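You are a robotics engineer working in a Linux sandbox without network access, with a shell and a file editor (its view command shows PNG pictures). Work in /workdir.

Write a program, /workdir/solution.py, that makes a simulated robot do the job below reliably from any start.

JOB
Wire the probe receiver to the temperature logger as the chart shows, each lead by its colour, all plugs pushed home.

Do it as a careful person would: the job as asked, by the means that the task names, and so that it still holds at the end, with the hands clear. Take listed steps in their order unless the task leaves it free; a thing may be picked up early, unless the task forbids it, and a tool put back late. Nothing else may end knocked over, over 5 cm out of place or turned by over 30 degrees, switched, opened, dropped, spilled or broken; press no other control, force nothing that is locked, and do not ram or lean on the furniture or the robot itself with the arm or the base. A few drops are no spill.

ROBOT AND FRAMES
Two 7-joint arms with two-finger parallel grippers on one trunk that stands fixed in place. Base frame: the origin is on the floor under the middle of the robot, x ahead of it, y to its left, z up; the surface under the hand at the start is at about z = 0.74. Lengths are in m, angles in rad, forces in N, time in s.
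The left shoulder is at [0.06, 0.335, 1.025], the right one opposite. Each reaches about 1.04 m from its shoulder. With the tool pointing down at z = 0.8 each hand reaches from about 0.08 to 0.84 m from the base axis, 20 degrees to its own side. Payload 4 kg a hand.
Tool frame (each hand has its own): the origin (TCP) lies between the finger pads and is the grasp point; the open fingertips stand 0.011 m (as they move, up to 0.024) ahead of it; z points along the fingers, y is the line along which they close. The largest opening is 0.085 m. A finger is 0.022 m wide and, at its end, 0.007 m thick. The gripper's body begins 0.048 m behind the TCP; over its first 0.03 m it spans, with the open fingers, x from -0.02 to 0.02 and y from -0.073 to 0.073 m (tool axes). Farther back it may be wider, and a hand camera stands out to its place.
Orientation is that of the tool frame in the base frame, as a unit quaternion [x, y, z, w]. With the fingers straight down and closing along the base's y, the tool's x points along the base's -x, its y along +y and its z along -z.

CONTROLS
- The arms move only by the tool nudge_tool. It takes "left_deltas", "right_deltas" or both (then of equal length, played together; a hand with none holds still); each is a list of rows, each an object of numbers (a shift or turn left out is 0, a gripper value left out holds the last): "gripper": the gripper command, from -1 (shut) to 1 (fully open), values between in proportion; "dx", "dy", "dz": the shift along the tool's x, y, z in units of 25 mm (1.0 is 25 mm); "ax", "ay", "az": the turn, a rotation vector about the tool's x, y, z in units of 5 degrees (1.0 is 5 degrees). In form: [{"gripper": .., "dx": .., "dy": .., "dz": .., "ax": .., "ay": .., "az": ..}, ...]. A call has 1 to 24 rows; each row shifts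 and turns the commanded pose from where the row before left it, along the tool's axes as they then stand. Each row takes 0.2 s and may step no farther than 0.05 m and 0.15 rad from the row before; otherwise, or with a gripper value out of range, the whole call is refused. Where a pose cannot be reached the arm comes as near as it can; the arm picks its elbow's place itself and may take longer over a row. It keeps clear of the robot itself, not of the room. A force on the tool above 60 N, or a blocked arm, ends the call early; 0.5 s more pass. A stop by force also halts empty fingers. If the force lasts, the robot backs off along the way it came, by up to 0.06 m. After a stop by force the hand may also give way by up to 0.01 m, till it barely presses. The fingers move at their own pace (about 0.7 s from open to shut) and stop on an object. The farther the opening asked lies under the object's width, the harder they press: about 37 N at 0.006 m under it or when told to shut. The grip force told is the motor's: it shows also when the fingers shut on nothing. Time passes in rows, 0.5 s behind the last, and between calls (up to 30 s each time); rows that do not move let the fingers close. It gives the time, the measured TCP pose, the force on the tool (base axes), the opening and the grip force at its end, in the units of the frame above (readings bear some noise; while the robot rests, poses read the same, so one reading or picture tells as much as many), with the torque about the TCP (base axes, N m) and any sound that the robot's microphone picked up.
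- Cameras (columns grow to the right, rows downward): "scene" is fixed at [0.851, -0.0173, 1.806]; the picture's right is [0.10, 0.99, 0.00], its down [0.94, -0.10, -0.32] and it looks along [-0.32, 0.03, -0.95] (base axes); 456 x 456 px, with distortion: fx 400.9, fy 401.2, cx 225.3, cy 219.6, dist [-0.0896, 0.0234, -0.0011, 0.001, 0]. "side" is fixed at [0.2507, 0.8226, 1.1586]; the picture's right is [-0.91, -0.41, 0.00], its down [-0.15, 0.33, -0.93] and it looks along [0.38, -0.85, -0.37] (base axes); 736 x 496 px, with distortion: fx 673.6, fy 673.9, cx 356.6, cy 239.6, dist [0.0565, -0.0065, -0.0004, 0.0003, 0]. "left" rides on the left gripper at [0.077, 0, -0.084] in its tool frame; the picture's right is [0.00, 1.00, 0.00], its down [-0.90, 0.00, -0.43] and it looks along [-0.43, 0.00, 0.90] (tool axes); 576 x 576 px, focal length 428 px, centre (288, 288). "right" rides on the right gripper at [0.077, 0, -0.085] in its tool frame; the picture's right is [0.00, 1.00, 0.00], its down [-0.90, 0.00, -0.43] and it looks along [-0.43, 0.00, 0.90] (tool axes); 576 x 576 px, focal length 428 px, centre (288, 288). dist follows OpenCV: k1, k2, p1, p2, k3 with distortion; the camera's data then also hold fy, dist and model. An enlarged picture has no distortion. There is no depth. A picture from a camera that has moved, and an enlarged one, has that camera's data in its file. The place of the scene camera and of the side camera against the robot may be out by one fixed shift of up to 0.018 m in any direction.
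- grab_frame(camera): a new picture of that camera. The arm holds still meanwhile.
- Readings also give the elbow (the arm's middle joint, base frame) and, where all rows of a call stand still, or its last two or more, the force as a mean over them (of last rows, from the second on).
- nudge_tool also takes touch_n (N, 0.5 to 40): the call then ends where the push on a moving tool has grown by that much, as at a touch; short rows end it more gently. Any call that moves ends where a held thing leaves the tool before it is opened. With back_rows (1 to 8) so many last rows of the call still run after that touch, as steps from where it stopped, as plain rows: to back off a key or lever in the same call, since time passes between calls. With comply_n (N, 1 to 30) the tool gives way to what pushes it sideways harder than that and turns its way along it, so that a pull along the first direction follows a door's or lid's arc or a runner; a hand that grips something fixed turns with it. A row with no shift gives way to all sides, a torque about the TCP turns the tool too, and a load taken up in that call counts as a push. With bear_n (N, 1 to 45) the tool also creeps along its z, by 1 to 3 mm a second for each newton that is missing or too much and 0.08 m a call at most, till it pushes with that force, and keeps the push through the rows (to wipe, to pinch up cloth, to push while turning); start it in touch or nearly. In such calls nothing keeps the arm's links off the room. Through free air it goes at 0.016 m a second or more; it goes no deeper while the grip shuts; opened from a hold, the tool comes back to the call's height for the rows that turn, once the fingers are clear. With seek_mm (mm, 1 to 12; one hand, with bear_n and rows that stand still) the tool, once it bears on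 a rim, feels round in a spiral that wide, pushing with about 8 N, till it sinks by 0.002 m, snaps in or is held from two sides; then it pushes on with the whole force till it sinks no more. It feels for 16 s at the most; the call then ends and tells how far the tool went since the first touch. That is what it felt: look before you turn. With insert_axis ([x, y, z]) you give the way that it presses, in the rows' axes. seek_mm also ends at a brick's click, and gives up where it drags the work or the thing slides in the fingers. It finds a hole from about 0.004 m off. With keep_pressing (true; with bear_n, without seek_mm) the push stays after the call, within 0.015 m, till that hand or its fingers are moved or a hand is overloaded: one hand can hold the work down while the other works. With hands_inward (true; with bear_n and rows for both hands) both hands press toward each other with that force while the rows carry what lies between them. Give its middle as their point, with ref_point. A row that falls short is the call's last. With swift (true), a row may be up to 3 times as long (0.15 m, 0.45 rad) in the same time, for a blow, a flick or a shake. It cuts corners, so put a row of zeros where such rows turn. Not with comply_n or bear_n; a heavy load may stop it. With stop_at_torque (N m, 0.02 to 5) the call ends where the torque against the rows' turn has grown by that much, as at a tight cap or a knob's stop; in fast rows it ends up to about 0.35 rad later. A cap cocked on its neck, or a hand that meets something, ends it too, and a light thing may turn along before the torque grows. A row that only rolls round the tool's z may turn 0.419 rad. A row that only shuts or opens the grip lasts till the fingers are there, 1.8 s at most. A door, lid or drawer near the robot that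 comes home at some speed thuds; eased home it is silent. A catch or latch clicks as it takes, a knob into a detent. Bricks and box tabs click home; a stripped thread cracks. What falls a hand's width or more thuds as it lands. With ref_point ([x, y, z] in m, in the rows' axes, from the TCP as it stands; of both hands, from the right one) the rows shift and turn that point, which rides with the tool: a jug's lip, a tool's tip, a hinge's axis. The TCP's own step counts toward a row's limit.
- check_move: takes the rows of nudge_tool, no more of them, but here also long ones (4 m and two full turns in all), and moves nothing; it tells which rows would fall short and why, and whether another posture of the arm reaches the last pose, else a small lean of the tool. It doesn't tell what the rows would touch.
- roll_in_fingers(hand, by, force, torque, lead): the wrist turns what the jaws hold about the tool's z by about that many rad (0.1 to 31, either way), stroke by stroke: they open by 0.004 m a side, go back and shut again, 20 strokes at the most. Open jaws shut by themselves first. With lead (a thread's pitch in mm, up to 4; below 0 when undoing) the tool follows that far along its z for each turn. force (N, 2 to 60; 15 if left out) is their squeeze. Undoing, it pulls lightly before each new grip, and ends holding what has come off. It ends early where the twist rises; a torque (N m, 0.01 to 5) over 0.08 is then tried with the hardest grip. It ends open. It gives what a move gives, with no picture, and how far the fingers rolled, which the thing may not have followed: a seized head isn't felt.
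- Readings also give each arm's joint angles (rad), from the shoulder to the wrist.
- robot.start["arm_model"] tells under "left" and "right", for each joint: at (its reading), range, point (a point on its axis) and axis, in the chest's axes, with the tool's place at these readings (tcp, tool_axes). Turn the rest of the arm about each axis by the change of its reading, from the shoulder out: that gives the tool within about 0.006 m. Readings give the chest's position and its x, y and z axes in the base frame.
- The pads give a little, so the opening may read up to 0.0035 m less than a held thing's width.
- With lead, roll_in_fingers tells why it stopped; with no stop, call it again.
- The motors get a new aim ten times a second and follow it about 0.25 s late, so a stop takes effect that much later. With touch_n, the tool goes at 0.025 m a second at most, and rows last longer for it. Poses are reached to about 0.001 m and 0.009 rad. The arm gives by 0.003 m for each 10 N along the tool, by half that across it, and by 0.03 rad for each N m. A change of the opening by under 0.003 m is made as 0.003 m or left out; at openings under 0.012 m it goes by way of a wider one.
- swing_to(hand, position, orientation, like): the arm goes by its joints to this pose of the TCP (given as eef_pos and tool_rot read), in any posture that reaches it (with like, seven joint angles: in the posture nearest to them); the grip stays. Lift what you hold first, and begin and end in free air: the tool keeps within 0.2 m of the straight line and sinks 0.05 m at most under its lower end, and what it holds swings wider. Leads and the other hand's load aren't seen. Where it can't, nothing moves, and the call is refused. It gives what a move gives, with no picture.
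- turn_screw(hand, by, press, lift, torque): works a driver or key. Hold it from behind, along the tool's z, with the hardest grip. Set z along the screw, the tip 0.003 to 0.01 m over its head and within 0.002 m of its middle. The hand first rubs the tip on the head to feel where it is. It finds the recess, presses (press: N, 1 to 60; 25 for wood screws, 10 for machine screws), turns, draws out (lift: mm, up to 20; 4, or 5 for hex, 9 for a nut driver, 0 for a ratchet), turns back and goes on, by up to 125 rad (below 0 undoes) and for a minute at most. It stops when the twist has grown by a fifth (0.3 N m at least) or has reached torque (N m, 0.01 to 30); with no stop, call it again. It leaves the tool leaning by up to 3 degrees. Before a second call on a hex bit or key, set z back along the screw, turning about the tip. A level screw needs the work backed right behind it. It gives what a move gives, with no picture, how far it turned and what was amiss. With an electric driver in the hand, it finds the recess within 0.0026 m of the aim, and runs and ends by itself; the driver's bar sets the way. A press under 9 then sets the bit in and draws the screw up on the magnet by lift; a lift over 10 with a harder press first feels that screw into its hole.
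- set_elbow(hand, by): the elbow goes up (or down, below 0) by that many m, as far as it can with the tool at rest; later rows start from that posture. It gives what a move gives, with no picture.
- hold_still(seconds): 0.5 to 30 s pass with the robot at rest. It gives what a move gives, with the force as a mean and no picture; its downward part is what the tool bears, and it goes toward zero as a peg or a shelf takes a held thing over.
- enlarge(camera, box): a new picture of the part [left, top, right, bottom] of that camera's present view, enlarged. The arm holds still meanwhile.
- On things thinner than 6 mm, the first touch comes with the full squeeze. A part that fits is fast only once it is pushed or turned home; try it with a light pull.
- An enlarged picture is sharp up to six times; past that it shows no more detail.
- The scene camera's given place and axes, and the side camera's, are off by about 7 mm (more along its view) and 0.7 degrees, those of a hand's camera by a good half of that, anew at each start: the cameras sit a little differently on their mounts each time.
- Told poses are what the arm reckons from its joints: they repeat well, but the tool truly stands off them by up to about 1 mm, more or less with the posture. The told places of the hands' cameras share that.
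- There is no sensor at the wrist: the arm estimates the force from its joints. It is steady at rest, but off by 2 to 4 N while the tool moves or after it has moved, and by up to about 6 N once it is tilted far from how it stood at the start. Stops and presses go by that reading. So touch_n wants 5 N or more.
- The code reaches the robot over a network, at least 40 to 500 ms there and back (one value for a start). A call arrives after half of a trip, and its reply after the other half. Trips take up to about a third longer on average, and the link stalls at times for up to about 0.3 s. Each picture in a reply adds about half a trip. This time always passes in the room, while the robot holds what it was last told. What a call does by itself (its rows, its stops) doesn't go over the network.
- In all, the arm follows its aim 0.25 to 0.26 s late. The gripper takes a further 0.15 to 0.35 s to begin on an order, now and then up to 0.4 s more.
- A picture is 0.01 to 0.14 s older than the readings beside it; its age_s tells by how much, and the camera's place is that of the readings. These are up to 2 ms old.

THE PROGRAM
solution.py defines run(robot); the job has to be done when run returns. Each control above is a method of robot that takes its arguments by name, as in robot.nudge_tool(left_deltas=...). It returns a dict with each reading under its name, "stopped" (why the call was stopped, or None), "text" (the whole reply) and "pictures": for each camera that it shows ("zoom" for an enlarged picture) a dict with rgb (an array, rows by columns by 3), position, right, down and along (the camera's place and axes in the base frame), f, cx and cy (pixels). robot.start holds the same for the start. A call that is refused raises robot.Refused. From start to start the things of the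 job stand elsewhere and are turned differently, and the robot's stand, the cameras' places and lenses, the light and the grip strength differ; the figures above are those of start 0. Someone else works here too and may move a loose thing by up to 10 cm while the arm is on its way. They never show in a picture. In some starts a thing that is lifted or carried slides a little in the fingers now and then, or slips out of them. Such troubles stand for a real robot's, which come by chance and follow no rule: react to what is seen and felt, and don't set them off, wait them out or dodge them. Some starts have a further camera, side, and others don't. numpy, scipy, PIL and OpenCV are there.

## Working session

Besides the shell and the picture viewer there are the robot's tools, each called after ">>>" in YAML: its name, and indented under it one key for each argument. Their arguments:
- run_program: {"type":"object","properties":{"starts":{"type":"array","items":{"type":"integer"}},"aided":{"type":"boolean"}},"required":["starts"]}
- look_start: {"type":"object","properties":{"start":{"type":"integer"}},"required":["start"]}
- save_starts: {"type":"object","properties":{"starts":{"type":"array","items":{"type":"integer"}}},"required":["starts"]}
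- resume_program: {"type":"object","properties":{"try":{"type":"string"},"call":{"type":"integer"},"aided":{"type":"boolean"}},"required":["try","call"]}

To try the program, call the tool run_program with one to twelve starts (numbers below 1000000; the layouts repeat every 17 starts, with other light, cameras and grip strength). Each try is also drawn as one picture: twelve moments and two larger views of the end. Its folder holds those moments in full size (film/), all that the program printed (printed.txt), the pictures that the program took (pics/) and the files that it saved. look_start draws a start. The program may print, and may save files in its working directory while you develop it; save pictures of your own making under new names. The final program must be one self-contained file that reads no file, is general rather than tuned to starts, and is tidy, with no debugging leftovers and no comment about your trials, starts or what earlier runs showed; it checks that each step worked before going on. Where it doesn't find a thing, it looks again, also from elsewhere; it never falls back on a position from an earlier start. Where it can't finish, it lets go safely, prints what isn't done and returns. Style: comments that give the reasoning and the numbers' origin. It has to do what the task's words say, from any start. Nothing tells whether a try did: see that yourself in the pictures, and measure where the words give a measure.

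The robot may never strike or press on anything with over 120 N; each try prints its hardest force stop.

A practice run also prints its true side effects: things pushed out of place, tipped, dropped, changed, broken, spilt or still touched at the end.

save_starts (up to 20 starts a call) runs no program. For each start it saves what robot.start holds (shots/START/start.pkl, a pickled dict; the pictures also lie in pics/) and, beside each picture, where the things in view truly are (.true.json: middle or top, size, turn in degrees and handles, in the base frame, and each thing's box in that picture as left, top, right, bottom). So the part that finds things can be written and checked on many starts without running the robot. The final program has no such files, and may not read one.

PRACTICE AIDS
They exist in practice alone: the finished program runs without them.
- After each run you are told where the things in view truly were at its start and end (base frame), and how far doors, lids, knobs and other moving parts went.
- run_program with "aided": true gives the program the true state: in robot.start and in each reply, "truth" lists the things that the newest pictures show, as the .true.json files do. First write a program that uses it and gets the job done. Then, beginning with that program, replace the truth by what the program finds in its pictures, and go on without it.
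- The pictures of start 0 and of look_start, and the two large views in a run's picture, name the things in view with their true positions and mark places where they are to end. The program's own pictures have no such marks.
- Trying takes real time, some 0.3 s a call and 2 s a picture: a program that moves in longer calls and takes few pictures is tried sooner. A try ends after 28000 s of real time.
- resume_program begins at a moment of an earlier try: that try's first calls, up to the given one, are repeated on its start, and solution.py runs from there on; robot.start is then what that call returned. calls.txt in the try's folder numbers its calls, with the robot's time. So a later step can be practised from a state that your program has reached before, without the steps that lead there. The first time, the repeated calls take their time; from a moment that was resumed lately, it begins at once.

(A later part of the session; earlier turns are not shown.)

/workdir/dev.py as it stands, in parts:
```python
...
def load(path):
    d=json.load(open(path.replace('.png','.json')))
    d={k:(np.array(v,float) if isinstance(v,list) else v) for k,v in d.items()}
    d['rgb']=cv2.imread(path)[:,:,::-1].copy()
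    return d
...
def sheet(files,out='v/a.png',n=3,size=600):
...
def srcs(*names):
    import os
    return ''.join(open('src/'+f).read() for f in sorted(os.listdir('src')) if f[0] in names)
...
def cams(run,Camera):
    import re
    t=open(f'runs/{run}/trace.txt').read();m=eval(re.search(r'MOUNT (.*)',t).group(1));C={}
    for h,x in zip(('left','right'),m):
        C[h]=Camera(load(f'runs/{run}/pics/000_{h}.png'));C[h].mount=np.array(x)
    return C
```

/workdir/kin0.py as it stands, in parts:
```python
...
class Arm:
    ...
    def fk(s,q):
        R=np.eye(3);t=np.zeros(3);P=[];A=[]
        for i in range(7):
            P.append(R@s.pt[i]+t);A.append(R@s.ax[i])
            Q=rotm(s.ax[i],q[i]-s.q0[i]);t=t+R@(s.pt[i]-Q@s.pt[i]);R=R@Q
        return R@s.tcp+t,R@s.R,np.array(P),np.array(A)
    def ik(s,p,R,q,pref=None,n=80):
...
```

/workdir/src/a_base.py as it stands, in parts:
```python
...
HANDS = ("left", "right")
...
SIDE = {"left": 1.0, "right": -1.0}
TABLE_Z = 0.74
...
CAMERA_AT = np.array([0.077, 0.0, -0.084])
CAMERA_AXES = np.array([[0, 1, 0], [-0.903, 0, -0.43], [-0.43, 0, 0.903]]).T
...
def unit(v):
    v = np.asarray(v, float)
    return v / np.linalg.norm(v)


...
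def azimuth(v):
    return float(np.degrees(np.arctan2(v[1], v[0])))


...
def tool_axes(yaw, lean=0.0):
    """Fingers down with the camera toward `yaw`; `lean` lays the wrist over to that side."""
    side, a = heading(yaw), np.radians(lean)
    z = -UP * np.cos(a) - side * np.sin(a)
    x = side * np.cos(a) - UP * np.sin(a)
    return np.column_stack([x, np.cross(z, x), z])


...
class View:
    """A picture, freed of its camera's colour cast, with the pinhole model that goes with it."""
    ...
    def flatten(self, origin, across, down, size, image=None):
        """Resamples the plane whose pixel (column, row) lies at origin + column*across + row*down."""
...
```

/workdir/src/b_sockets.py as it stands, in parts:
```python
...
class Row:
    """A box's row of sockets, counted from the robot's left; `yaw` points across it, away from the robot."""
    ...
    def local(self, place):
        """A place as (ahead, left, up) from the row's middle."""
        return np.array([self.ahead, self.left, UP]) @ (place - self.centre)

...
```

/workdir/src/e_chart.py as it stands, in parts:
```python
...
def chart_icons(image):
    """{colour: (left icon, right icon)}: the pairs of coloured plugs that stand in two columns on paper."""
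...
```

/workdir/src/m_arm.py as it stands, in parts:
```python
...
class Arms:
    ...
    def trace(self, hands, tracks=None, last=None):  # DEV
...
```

View /workdir/v/a.png

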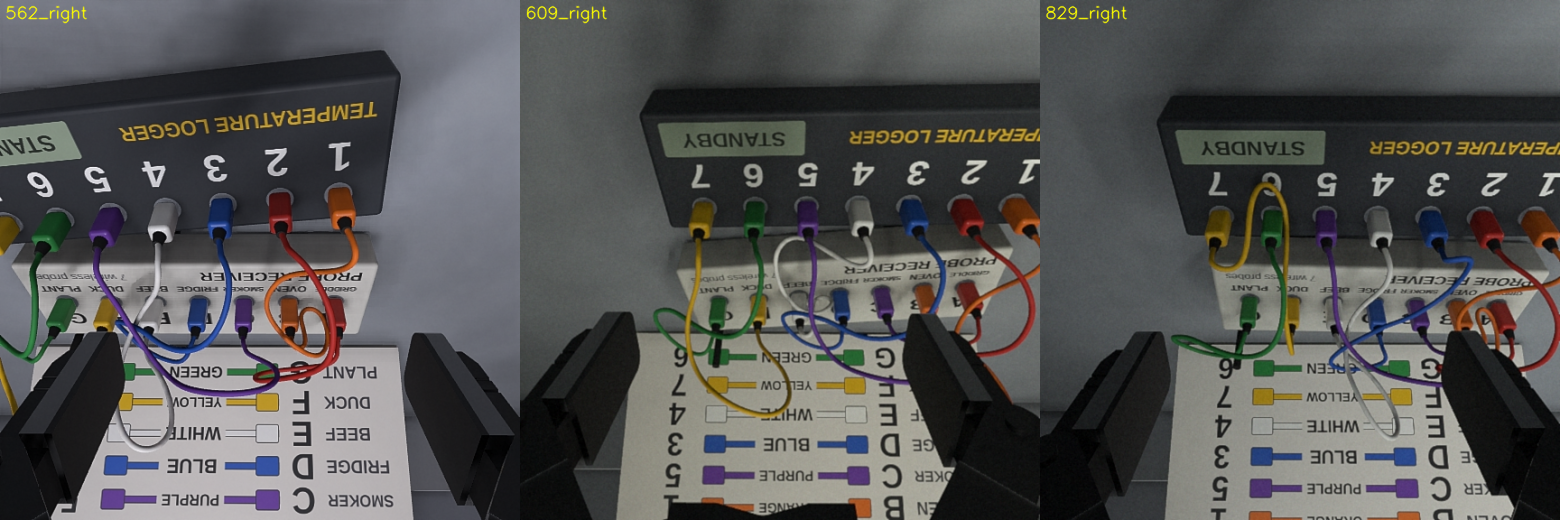

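```bash
cd /workdir && ls shots/0 shots/0/pics; python - <<'E'
import json,glob,numpy as np,pickle
d=json.load(open('shots/0/pics/000_scene.true.json'))
print(json.dumps(d)[:700])
s=pickle.load(open('shots/0/start.pkl','rb'))
print(s['arm_model']['left']['range'])
for k in range(17):
    P={}
    for j in (k,k+17,k+34):
        for f in glob.glob(f'shots/{j}/pics/*.true.json'):
            d=json.load(open(f)); d=d if isinstance(d,list) else d.get('things',d)
            for t in d:
                if t['name'].endswith('plug'): P[(t['name'][:3],round(t['centre'][0],2),round(t['centre'][1],2))]=t
        break
    print(k,' '.join('%s(%.2f,%.2f,%d%s)'%(n,x,y,t['yaw'],'' if abs(t['centre'][2]-0.747)<0.0015 else ' z%.3f'%t['centre'][2]) for (n,x,y),t in sorted(P.items())))
E
```

```text
shots/0:
pics
start.pkl

shots/0/pics:
000_left.json
000_left.png
000_left.true.json
000_right.json
000_right.png
000_right.true.json
000_scene.json
000_scene.png
000_scene.true.json
000_side.json
000_side.png
000_side.true.json
{"time_s": 0.0, "things": [{"name": "red lead", "centre": [0.619, -0.327, 0.742], "corners": [[0.491, -0.316, 0.747], [0.747, -0.339, 0.747], [0.747, -0.339, 0.747], [0.491, -0.316, 0.747]], "top_z": 0.747, "box": [88, 234, 112, 328]}, {"name": "red plug", "centre": [0.77, -0.341, 0.747], "size": [0.014, 0.014, 0.05], "yaw": -95.0, "tilt": 90, "foot_top_z": [0.74, 0.754], "box": [92, 328, 99, 348]}, {"name": "red plug", "centre": [0.468, -0.314, 0.747], "size": [0.014, 0.014, 0.05], "yaw": -95.0, "tilt": 90, "foot_top_z": [0.74, 0.754], "box": [100, 218, 107, 235]}, {"name": "orange lead", "centre": [0.575, 0.19, 0.742], "corners": [[0.446, 0.184, 0.747], [0.446, 0.184, 0.747], [0.703, 0.195
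[[-3.05433, 3.05433], [-2.19911, 2.19911], [-3.05433, 3.05433], [0.03491, 2.53073], [-3.05433, 3.05433], [-2.04204, 2.04204], [-3.05433, 3.05433]]
0 blu(0.48,-0.25,-100) blu(0.78,-0.30,-100) ora(0.42,0.18,-88) ora(0.73,0.20,-88) pur(0.58,0.29,-102) pur(0.87,0.20,-108) red(0.47,-0.31,-95) red(0.77,-0.34,-95) whi(0.44,0.31,-71) whi(0.73,0.41,-71)
1 blu(0.39,-0.20,-103) blu(0.69,-0.27,-105) ora(0.40,0.21,-91) ora(0.70,0.21,-92) pur(0.58,0.26,-92) pur(0.88,0.25,-92) red(0.41,-0.45,-69) red(0.69,-0.34,-69) whi(0.60,0.40,-103) whi(0.90,0.33,-103)
2 blu(0.45,-0.24,-93) blu(0.75,-0.26,-93) ora(0.41,0.23,-89) ora(0.71,0.23,-90) pur(0.51,0.28,-87) pur(0.81,0.30,-87) red(0.63,-0.21,-108) red(0.92,-0.30,-108) whi(0.43,0.41,-99) whi(0.72,0.36,-99)
3 blu(0.45,-0.18,-99) blu(0.75,-0.22,-99) ora(0.48,0.11,-78) ora(0.78,0.17,-78) pur(0.63,0.32,-77) pur(0.93,0.39,-77) red(0.57,-0.30,-89) red(0.87,-0.29,-90) whi(0.50,0.36,-86) whi(0.81,0.39,-86)
4 blu(0.48,-0.17,-89) blu(0.78,-0.17,-89) ora(0.56,0.27,-84) ora(0.86,0.31,-84) pur(0.63,0.40,-99) pur(0.93,0.35,-99) red(0.49,-0.34,-70) red(0.78,-0.23,-77) whi(0.55,0.43,-71) whi(0.84,0.53,-71)
5 blu(0.43,-0.17,-110) blu(0.72,-0.28,-110) ora(0.44,0.15,-78) ora(0.74,0.21,-78) pur(0.41,0.36,-98) pur(0.71,0.29,-103) red(0.41,-0.37,-107) red(0.70,-0.46,-107) whi(0.42,0.28,-74) whi(0.70,0.36,-82)
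6 blu(0.44,-0.28,-77) blu(0.74,-0.21,-74) ora(0.48,0.18,-85) ora(0.78,0.21,-85) pur(0.59,0.25,-89) pur(0.89,0.26,-89) red(0.56,-0.22,-111) red(0.84,-0.33,-110) whi(0.59,0.42,-109) whi(0.88,0.32,-109)
7 blu(0.52,-0.31,-89) blu(0.82,-0.30,-88) ora(0.49,0.21,-93) ora(0.80,0.19,-93) pur(0.41,0.34,-93) pur(0.71,0.32,-94) red(0.40,-0.30,-86) red(0.70,-0.28,-89) whi(0.48,0.30,-69) whi(0.76,0.41,-70)
8 blu(0.40,-0.22,-100) blu(0.70,-0.28,-100) ora(0.43,0.24,-96) ora(0.72,0.20,-103) pur(0.56,0.29,-112) pur(0.84,0.20,-108) red(0.45,-0.36,-85) red(0.75,-0.34,-85) whi(0.38,0.42,-98) whi(0.68,0.38,-98)
9 blu(0.61,-0.12,-105) blu(0.90,-0.20,-105) ora(0.47,0.22,-89) ora(0.77,0.22,-89) pur(0.47,0.35,-78) pur(0.76,0.41,-78) red(0.44,-0.14,-92) red(0.74,-0.15,-92) whi(0.64,0.45,-82) whi(0.94,0.49,-82)
10 blu(0.43,-0.20,-96) blu(0.73,-0.23,-96) ora(0.52,0.19,-88) ora(0.82,0.19,-89) pur(0.41,0.29,-100) pur(0.71,0.23,-100) red(0.45,-0.36,-83) red(0.75,-0.32,-83) whi(0.55,0.44,-109) whi(0.83,0.34,-109)
11 blu(0.43,-0.18,-86) blu(0.73,-0.15,-86) ora(0.43,0.34,-101) ora(0.73,0.28,-101) pur(0.58,0.35,-85) pur(0.89,0.38,-85) red(0.48,-0.23,-89) red(0.78,-0.23,-89) whi(0.52,0.44,-97) whi(0.82,0.41,-97)
12 blu(0.45,-0.40,-78) blu(0.75,-0.33,-78) ora(0.40,0.17,-98) ora(0.70,0.13,-98) pur(0.40,0.30,-101) pur(0.70,0.24,-101) red(0.39,-0.35,-79) red(0.69,-0.29,-79) whi(0.47,0.35,-92) whi(0.78,0.34,-92)
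13 blu(0.43,-0.24,-104) blu(0.73,-0.32,-104) ora(0.44,0.09,-87) ora(0.72,0.16,-78) pur(0.55,0.27,-98) pur(0.84,0.23,-98) red(0.38,-0.40,-91) red(0.68,-0.40,-91) whi(0.45,0.27,-96) whi(0.76,0.23,-93)
14 blu(0.48,-0.27,-99) blu(0.78,-0.32,-99) ora(0.44,0.18,-98) ora(0.74,0.14,-98) pur(0.46,0.35,-108) pur(0.74,0.26,-108) red(0.64,-0.35,-104) red(0.93,-0.42,-104) whi(0.65,0.34,-99) whi(0.95,0.29,-99)
15 blu(0.46,-0.21,-95) blu(0.76,-0.23,-95) ora(0.48,0.13,-87) ora(0.79,0.15,-87) pur(0.66,0.25,-98) pur(0.96,0.21,-97) red(0.62,-0.29,-88) red(0.92,-0.28,-88) whi(0.44,0.33,-68) whi(0.72,0.45,-68)
16 blu(0.57,-0.25,-100) blu(0.87,-0.30,-100) ora(0.42,0.28,-101) ora(0.71,0.22,-101) pur(0.52,0.29,-85) pur(0.82,0.32,-85) red(0.40,-0.32,-76) red(0.69,-0.24,-76) whi(0.45,0.35,-72) whi(0.74,0.45,-72)
```

```bash
cd /workdir && cat src/e_chart.py; python - <<'E'
from dev import *
sheet([f'shots/{k}/pics/000_scene.png' for k in (9,15,4,11,12,14)],n=3,size=500)
E
```

```text
# ---------------------------------------------------------------- the chart

def glyph(cell):
    """The dark mark in the middle of a cell, stretched to a standard size and normalised; None if there is none."""
    paper, ink = np.percentile(cell, [80, 3])
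    if ink > 0.75 * paper:
        return None
    darkness = np.clip((paper - cell) / (paper - ink), 0, 1).astype(np.float32)
    count, _, stats, centres = cv2.connectedComponentsWithStats((darkness > 0.5).astype(np.uint8))
    off_centre = np.linalg.norm(centres / cell.shape[::-1] - 0.5, axis=1)
    left, top, width, height, _ = stats[1 + np.argmax((stats[:, 4] * np.exp(-(off_centre / 0.25) ** 2))[1:])]
    mark = cv2.resize(darkness[top:top + height, left:left + width], (16, 20), interpolation=cv2.INTER_AREA)
    mark = cv2.GaussianBlur(mark, (0, 0), 0.8)
    return (mark - mark.mean()).ravel() / (np.linalg.norm(mark - mark.mean()) + 1e-6)


def socket_labels(view, row, box):
    """The mark beside each socket: dark letters behind the receiver's, light digits before the logger's."""
    step, marks = 0.0005, []
    for socket in row.sockets:
        corner = socket + (0.038 if box == "receiver" else -0.010) * row.ahead + 0.016 * row.left
        cell = grey(view.flatten(corner, -step * row.left, -step * row.ahead, (64, 56))[0])
        marks.append(glyph(cell if box == "receiver" else cell.max() + cell.min() - cell))
    return marks


def chart_icons(image):
    """{colour: (left icon, right icon)}: the pairs of coloured plugs that stand in two columns on paper."""
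    pairs = []
    for colour in HUES:
        blobs = cv2.morphologyEx((likeness(image, colour) > 0.5).astype(np.uint8), cv2.MORPH_OPEN, np.ones((11, 11)))
        _, _, stats, centres = cv2.connectedComponentsWithStats(blobs)
        centres = [c for c, s in zip(centres[1:], stats[1:]) if s[4] < 1200]
        pairs += [(colour, np.array([a, b])) for a in centres for b in centres
                  if 100 < b[0] - a[0] < 220 and abs(b[1] - a[1]) < 0.25 * (b[0] - a[0])]
    groups = [{colour: other for colour, other in pairs if abs(other - pair)[:, 0].max() < 25} for _, pair in pairs]
    return max(groups, key=len, default={})


def chart_lines(view, receiver):
    """[(colour, letter, digit)] for the chart's lines. The white line is any line without a coloured icon."""
    # Near enough to size the icons: the chart leans back by 30 degrees, 0.15 m behind the receiver's sockets.
    rise = np.array([np.sin(np.pi / 6), 0, np.cos(np.pi / 6)])
    corner = np.array([receiver.centre[0] + 0.15, receiver.centre[1] + 0.35, TABLE_Z]) + 0.4 * rise
    image = view.flatten(corner, np.array([0, -0.001, 0]), -0.001 * rise, (700, 460))[0]
    icons = chart_icons(image)
    if len(icons) < len(HUES):
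        return []
    heights = np.array([pair[:, 1].mean() for pair in icons.values()])
    gaps = np.diff(np.sort(heights))
    lines = np.r_[0, np.cumsum(np.rint(gaps / np.median(gaps)))][heights.argsort().argsort()].astype(int)
    # Redrawn with lines 60 px apart and the icons at 200 and 500, the letters stand at 128 and the digits at 578.
    grid = np.array([[(200, 120 + 60 * k), (500, 120 + 60 * k)] for k in lines], float)
    warp = cv2.findHomography(np.reshape(list(icons.values()), (-1, 2)), grid.reshape(-1, 2))[0]
    page = cv2.warpPerspective(grey(image), warp, (700, 240 + 60 * lines.max()))
    names = dict(zip(lines, icons))
    blank = [k for k in range(lines.max()) if k not in names] or [-1, lines.max() + 1]
    return [(names.get(k, "white"), *(glyph(page[88 + 60 * k:152 + 60 * k, x - 32:x + 32]) for x in (128, 578)))
            for k in [*names, *blank]]


def read_chart(lines, labels):
    """{colour: {box: socket}} by matching the chart's marks with the boxes' labels; None if it is not clear."""
    colours = sorted({line[0] for line in lines})
    if len(colours) != SOCKETS:
        return None
    wiring = {colour: {} for colour in colours}
    for column, box in enumerate(("receiver", "logger"), 1):
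        match = np.zeros((SOCKETS, SOCKETS))
        for line in lines:
            for marks in labels[box]:
                found = [0 if mark is None or line[column] is None else mark @ line[column] for mark in marks]
                k = colours.index(line[0])
                match[k] = np.maximum(match[k], found)
        # One hidden mark does no harm: it gets the socket that is left over.
        _, sockets = linear_sum_assignment(-match)
        clear = (match.argmax(1) == sockets) & (match.max(1) > 0.75)
        if clear.sum() < SOCKETS - 1:
            return None
        for colour, socket in zip(colours, sockets):
            wiring[colour][box] = int(socket)
    return wiring
```

View /workdir/v/a.png

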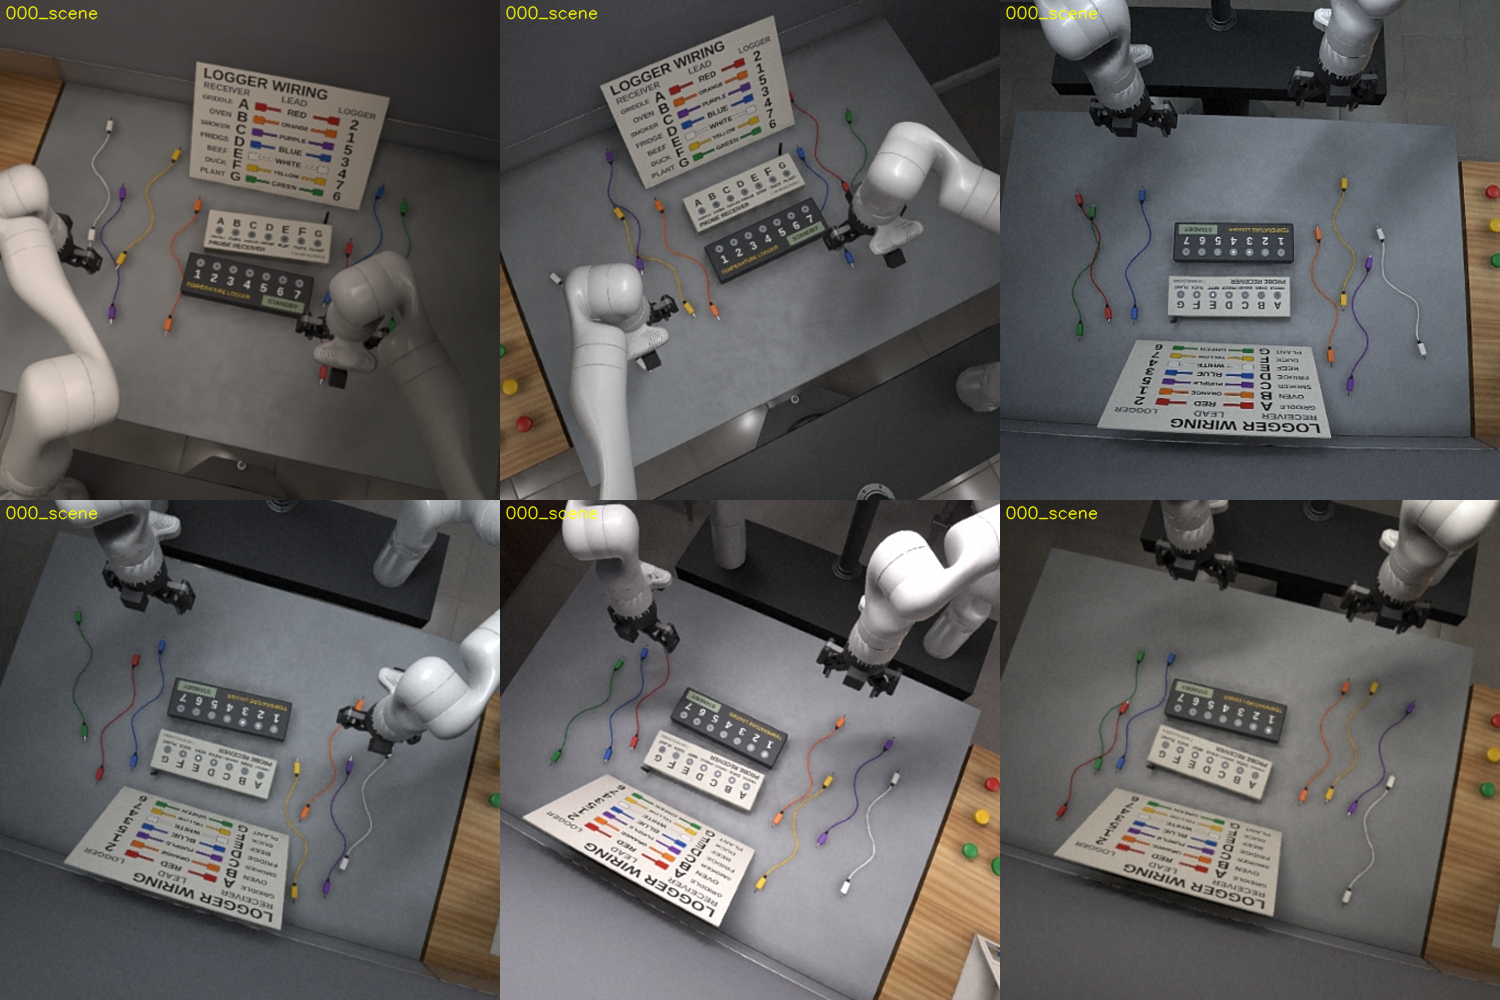

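```bash
cd /workdir && cat > t12.py <<'E'
from dev import *
import re,os
exec(srcs(*'abde'))
seen=set()
for run in sorted(os.listdir('runs'),reverse=True):
    try: t=open(f'runs/{run}/trace.txt').read()
    except: continue
    k=int(run.split('start')[1])%17
    m=re.search(r'ROWS (.*) MOUNT',t)
    if not m or k in seen or 'GAIN' in t: continue
    rows=eval(m.group(1)); rec=Row(*rows[0][0],rows[0][1]); lg=Row(*rows[1][0],rows[1][1])
    C=cams(run,Camera)
    obs={}
    for f in sorted(glob.glob(f'runs/{run}/pics/*_right.png'),key=lambda f:int(os.path.basename(f).split('_')[0]))[1:30]:
        p=load(f)
        if p['along'][0]<0.8: continue
        v=View(p,C['right'])
        rise=np.array([0.5,0,0.866]);corner=np.array([rec.centre[0]+0.15,rec.centre[1]+0.35,TABLE_Z])+0.4*rise
        ic=chart_icons(v.flatten(corner,np.array([0,-0.001,0]),-0.001*rise,(700,460))[0])
        for c,pair in ic.items():
            for j in (0,1):
                P=corner+pair[j][0]*np.array([0,-0.001,0])-0.001*rise*pair[j][1]
                obs.setdefault((c,j),[]).append((v.position,unit(P-v.position)))
    pts={}
    for key,o in obs.items():
        if len(o)<2: continue
        A=sum(np.eye(3)-np.outer(d,d) for _,d in o);b=sum((np.eye(3)-np.outer(d,d))@p for p,d in o)
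        pts[key]=rec.local(np.linalg.solve(A,b))
    if ('green',0) in pts and ('red',1) in pts and ('green',1) in pts and ('red',0) in pts:
        seen.add(k)
        g=(pts['green',0]+pts['green',1])/2;r=(pts['red',0]+pts['red',1])/2
        print(run,'recyaw %.1f'%rec.yaw,'green',g.round(3),'red',r.round(3),'chart yaw %.1f'%(azimuth(pts['green',0]-pts['green',1])-90),'logger',rec.local(lg.centre).round(3),'%.1f'%(lg.yaw-rec.yaw))
E
python t12.py; grep -h "^HELD" runs/022_start108/trace.txt runs/021_start0/trace.txt | sed 's/.*width//' | awk '{print $1}' | sort | uniq -c | tr '\n' ' '
```

```text
022_start7 recyaw -0.7 green [ 0.155 -0.021 -0.013] red [ 0.252 -0.02   0.155] chart yaw 1.0 logger [-0.089  0.006 -0.   ] 2.4
022_start110 recyaw -1.7 green [ 0.142 -0.025 -0.012] red [ 0.241 -0.023  0.156] chart yaw 1.1 logger [-0.101 -0.015  0.   ] 1.5
022_start108 recyaw 6.1 green [ 0.128 -0.059 -0.011] red [ 0.229 -0.071  0.156] chart yaw -8.6 logger [-0.102  0.012  0.   ] -4.7
022_start105 recyaw -1.1 green [ 0.143 -0.008 -0.013] red [ 0.241 -0.006  0.155] chart yaw 1.3 logger [-0.093 -0.014  0.001] 0.9
022_start103 recyaw -1.4 green [ 0.146 -0.016 -0.013] red [ 0.244 -0.014  0.155] chart yaw 1.3 logger [-0.099  0.02  -0.   ] 2.9
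021_start0 recyaw 0.2 green [ 0.143 -0.023 -0.013] red [ 0.24  -0.023  0.156] chart yaw 0.4 logger [-0.099 -0.01  -0.   ] 5.8
015_start2 recyaw 0.5 green [ 0.135 -0.041 -0.013] red [ 0.23  -0.041  0.156] chart yaw -0.4 logger [-0.106 -0.008  0.   ] 1.1
     28 0.014      28 0.0141 
```

```bash
cd /workdir && cat > t13.py <<'E'
from dev import *
exec(srcs(*'a'))
from kin0 import Arm
np.set_printoptions(precision=2,suppress=True)
s=pickle.load(open('shots/0/start.pkl','rb'))
A={h:Arm(s,h) for h in HANDS}
def eye_pose(target, yaw, lean, distance):
    axes = tool_axes(yaw, lean)
    return target - axes @ (CAMERA_AT + distance * CAMERA_AXES[:, 2]), axes
P=np.array([0,0.62,0,1.0,0,1.35,0])
for h in HANDS:
    S=SIDE[h]
    rest=eye_pose(np.array([0.68,0.31*S,0.74]),0,-22,0.45)
    q,e=A[h].ik(*rest,P,P);print(h,'rest',rest[0],q,'%.3f'%e)
    for name,p,y,l in (('far',(0.75,0.3*S,0.767),0,-48),('far2',(0.94,0.5*S,0.767),10,-48),('top',(0.55,0.3*S,1.19),0,-48),('hold',(0.45,0,1.12),-90 if S>0 else 120,-25 if S>0 else 0),('hold0',(0.45,0,1.12),0 if S>0 else 215,-25 if S>0 else 0),('lay',(0.43,-0.1*S,0.767),-90*S,-48),('laystart',(0.43,0.22*S,1.1),-90*S,-48),('laycross',(0.43,-0.1*S,0.767),90*S,0)):
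        q1=q.copy()
        for t in np.linspace(0,1,12)[1:]:
            q1,e=A[h].ik(rest[0]+t*(np.array(p)-rest[0]),tool_axes(y*t,-22+t*(l+22)),q1)
        print('  ',name,q1,'%.3f'%e,'elbow',A[h].fk(q1)[2][3])
E
python t13.py
```

```text
left rest [0.67 0.31 1.08] [ 0.03  0.44 -0.01  1.24  0.02  1.07 -0.04] 0.000
   far [ 0.14  0.96  0.11  1.81  0.02 -0.46 -0.13] 0.000 elbow [0.4  0.29 1.27]
   far2 [-0.21  1.28 -0.02  0.87 -0.04  0.16  0.07] 0.000 elbow [0.45 0.42 1.15]
   top [ 0.07 -0.12 -0.03  1.83  0.13  0.59 -0.18] 0.000 elbow [0.01 0.34 1.44]
   hold [ 0.11  0.35 -0.53  1.34 -0.19  1.25  1.01] 0.000 elbow [0.2  0.32 1.42]
   hold0 [ 0.81  0.26 -0.12  1.41  0.4   1.22 -1.02] 0.000 elbow [0.14 0.26 1.43]
   lay [-0.06  1.19 -0.88  1.92  0.19 -0.06  1.14] 0.000 elbow [0.45 0.36 1.18]
   laystart [-0.66  0.27 -0.43  1.73 -0.7   1.43  2.  ] 0.000 elbow [0.14 0.4  1.43]
   laycross [ 1.    0.91  0.26  1.39 -0.27  0.87 -2.23] 0.000 elbow [0.25 0.05 1.28]
right rest [ 0.67 -0.31  1.08] [ 0.04  0.44 -0.01  1.24  0.02  1.07 -0.05] 0.000
   far [ 0.14  0.96  0.11  1.81  0.02 -0.46 -0.14] 0.000 elbow [ 0.4  -0.29  1.27]
   far2 [-0.45  1.38 -0.49  0.71 -0.07  0.37  0.76] 0.000 elbow [ 0.43 -0.52  1.11]
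   top [ 0.07 -0.12 -0.03  1.83  0.13  0.59 -0.19] 0.000 elbow [ 0.01 -0.34  1.44]
   hold [ 0.45  0.54 -0.53  0.96  0.26  1.7   1.22] 0.000 elbow [ 0.26 -0.24  1.39]
   hold0 [ 0.32  0.61 -0.86  0.95  0.46  1.74  2.76] 0.000 elbow [ 0.29 -0.26  1.37]
   lay [-0.06  1.19 -0.88  1.92  0.19 -0.06  1.14] 0.000 elbow [ 0.45 -0.36  1.18]
   laystart [-0.65  0.27 -0.43  1.73 -0.7   1.43  2.  ] 0.000 elbow [ 0.14 -0.4   1.43]
   laycross [ 1.    0.91  0.26  1.39 -0.27  0.87 -2.23] 0.000 elbow [ 0.25 -0.05  1.28]
```

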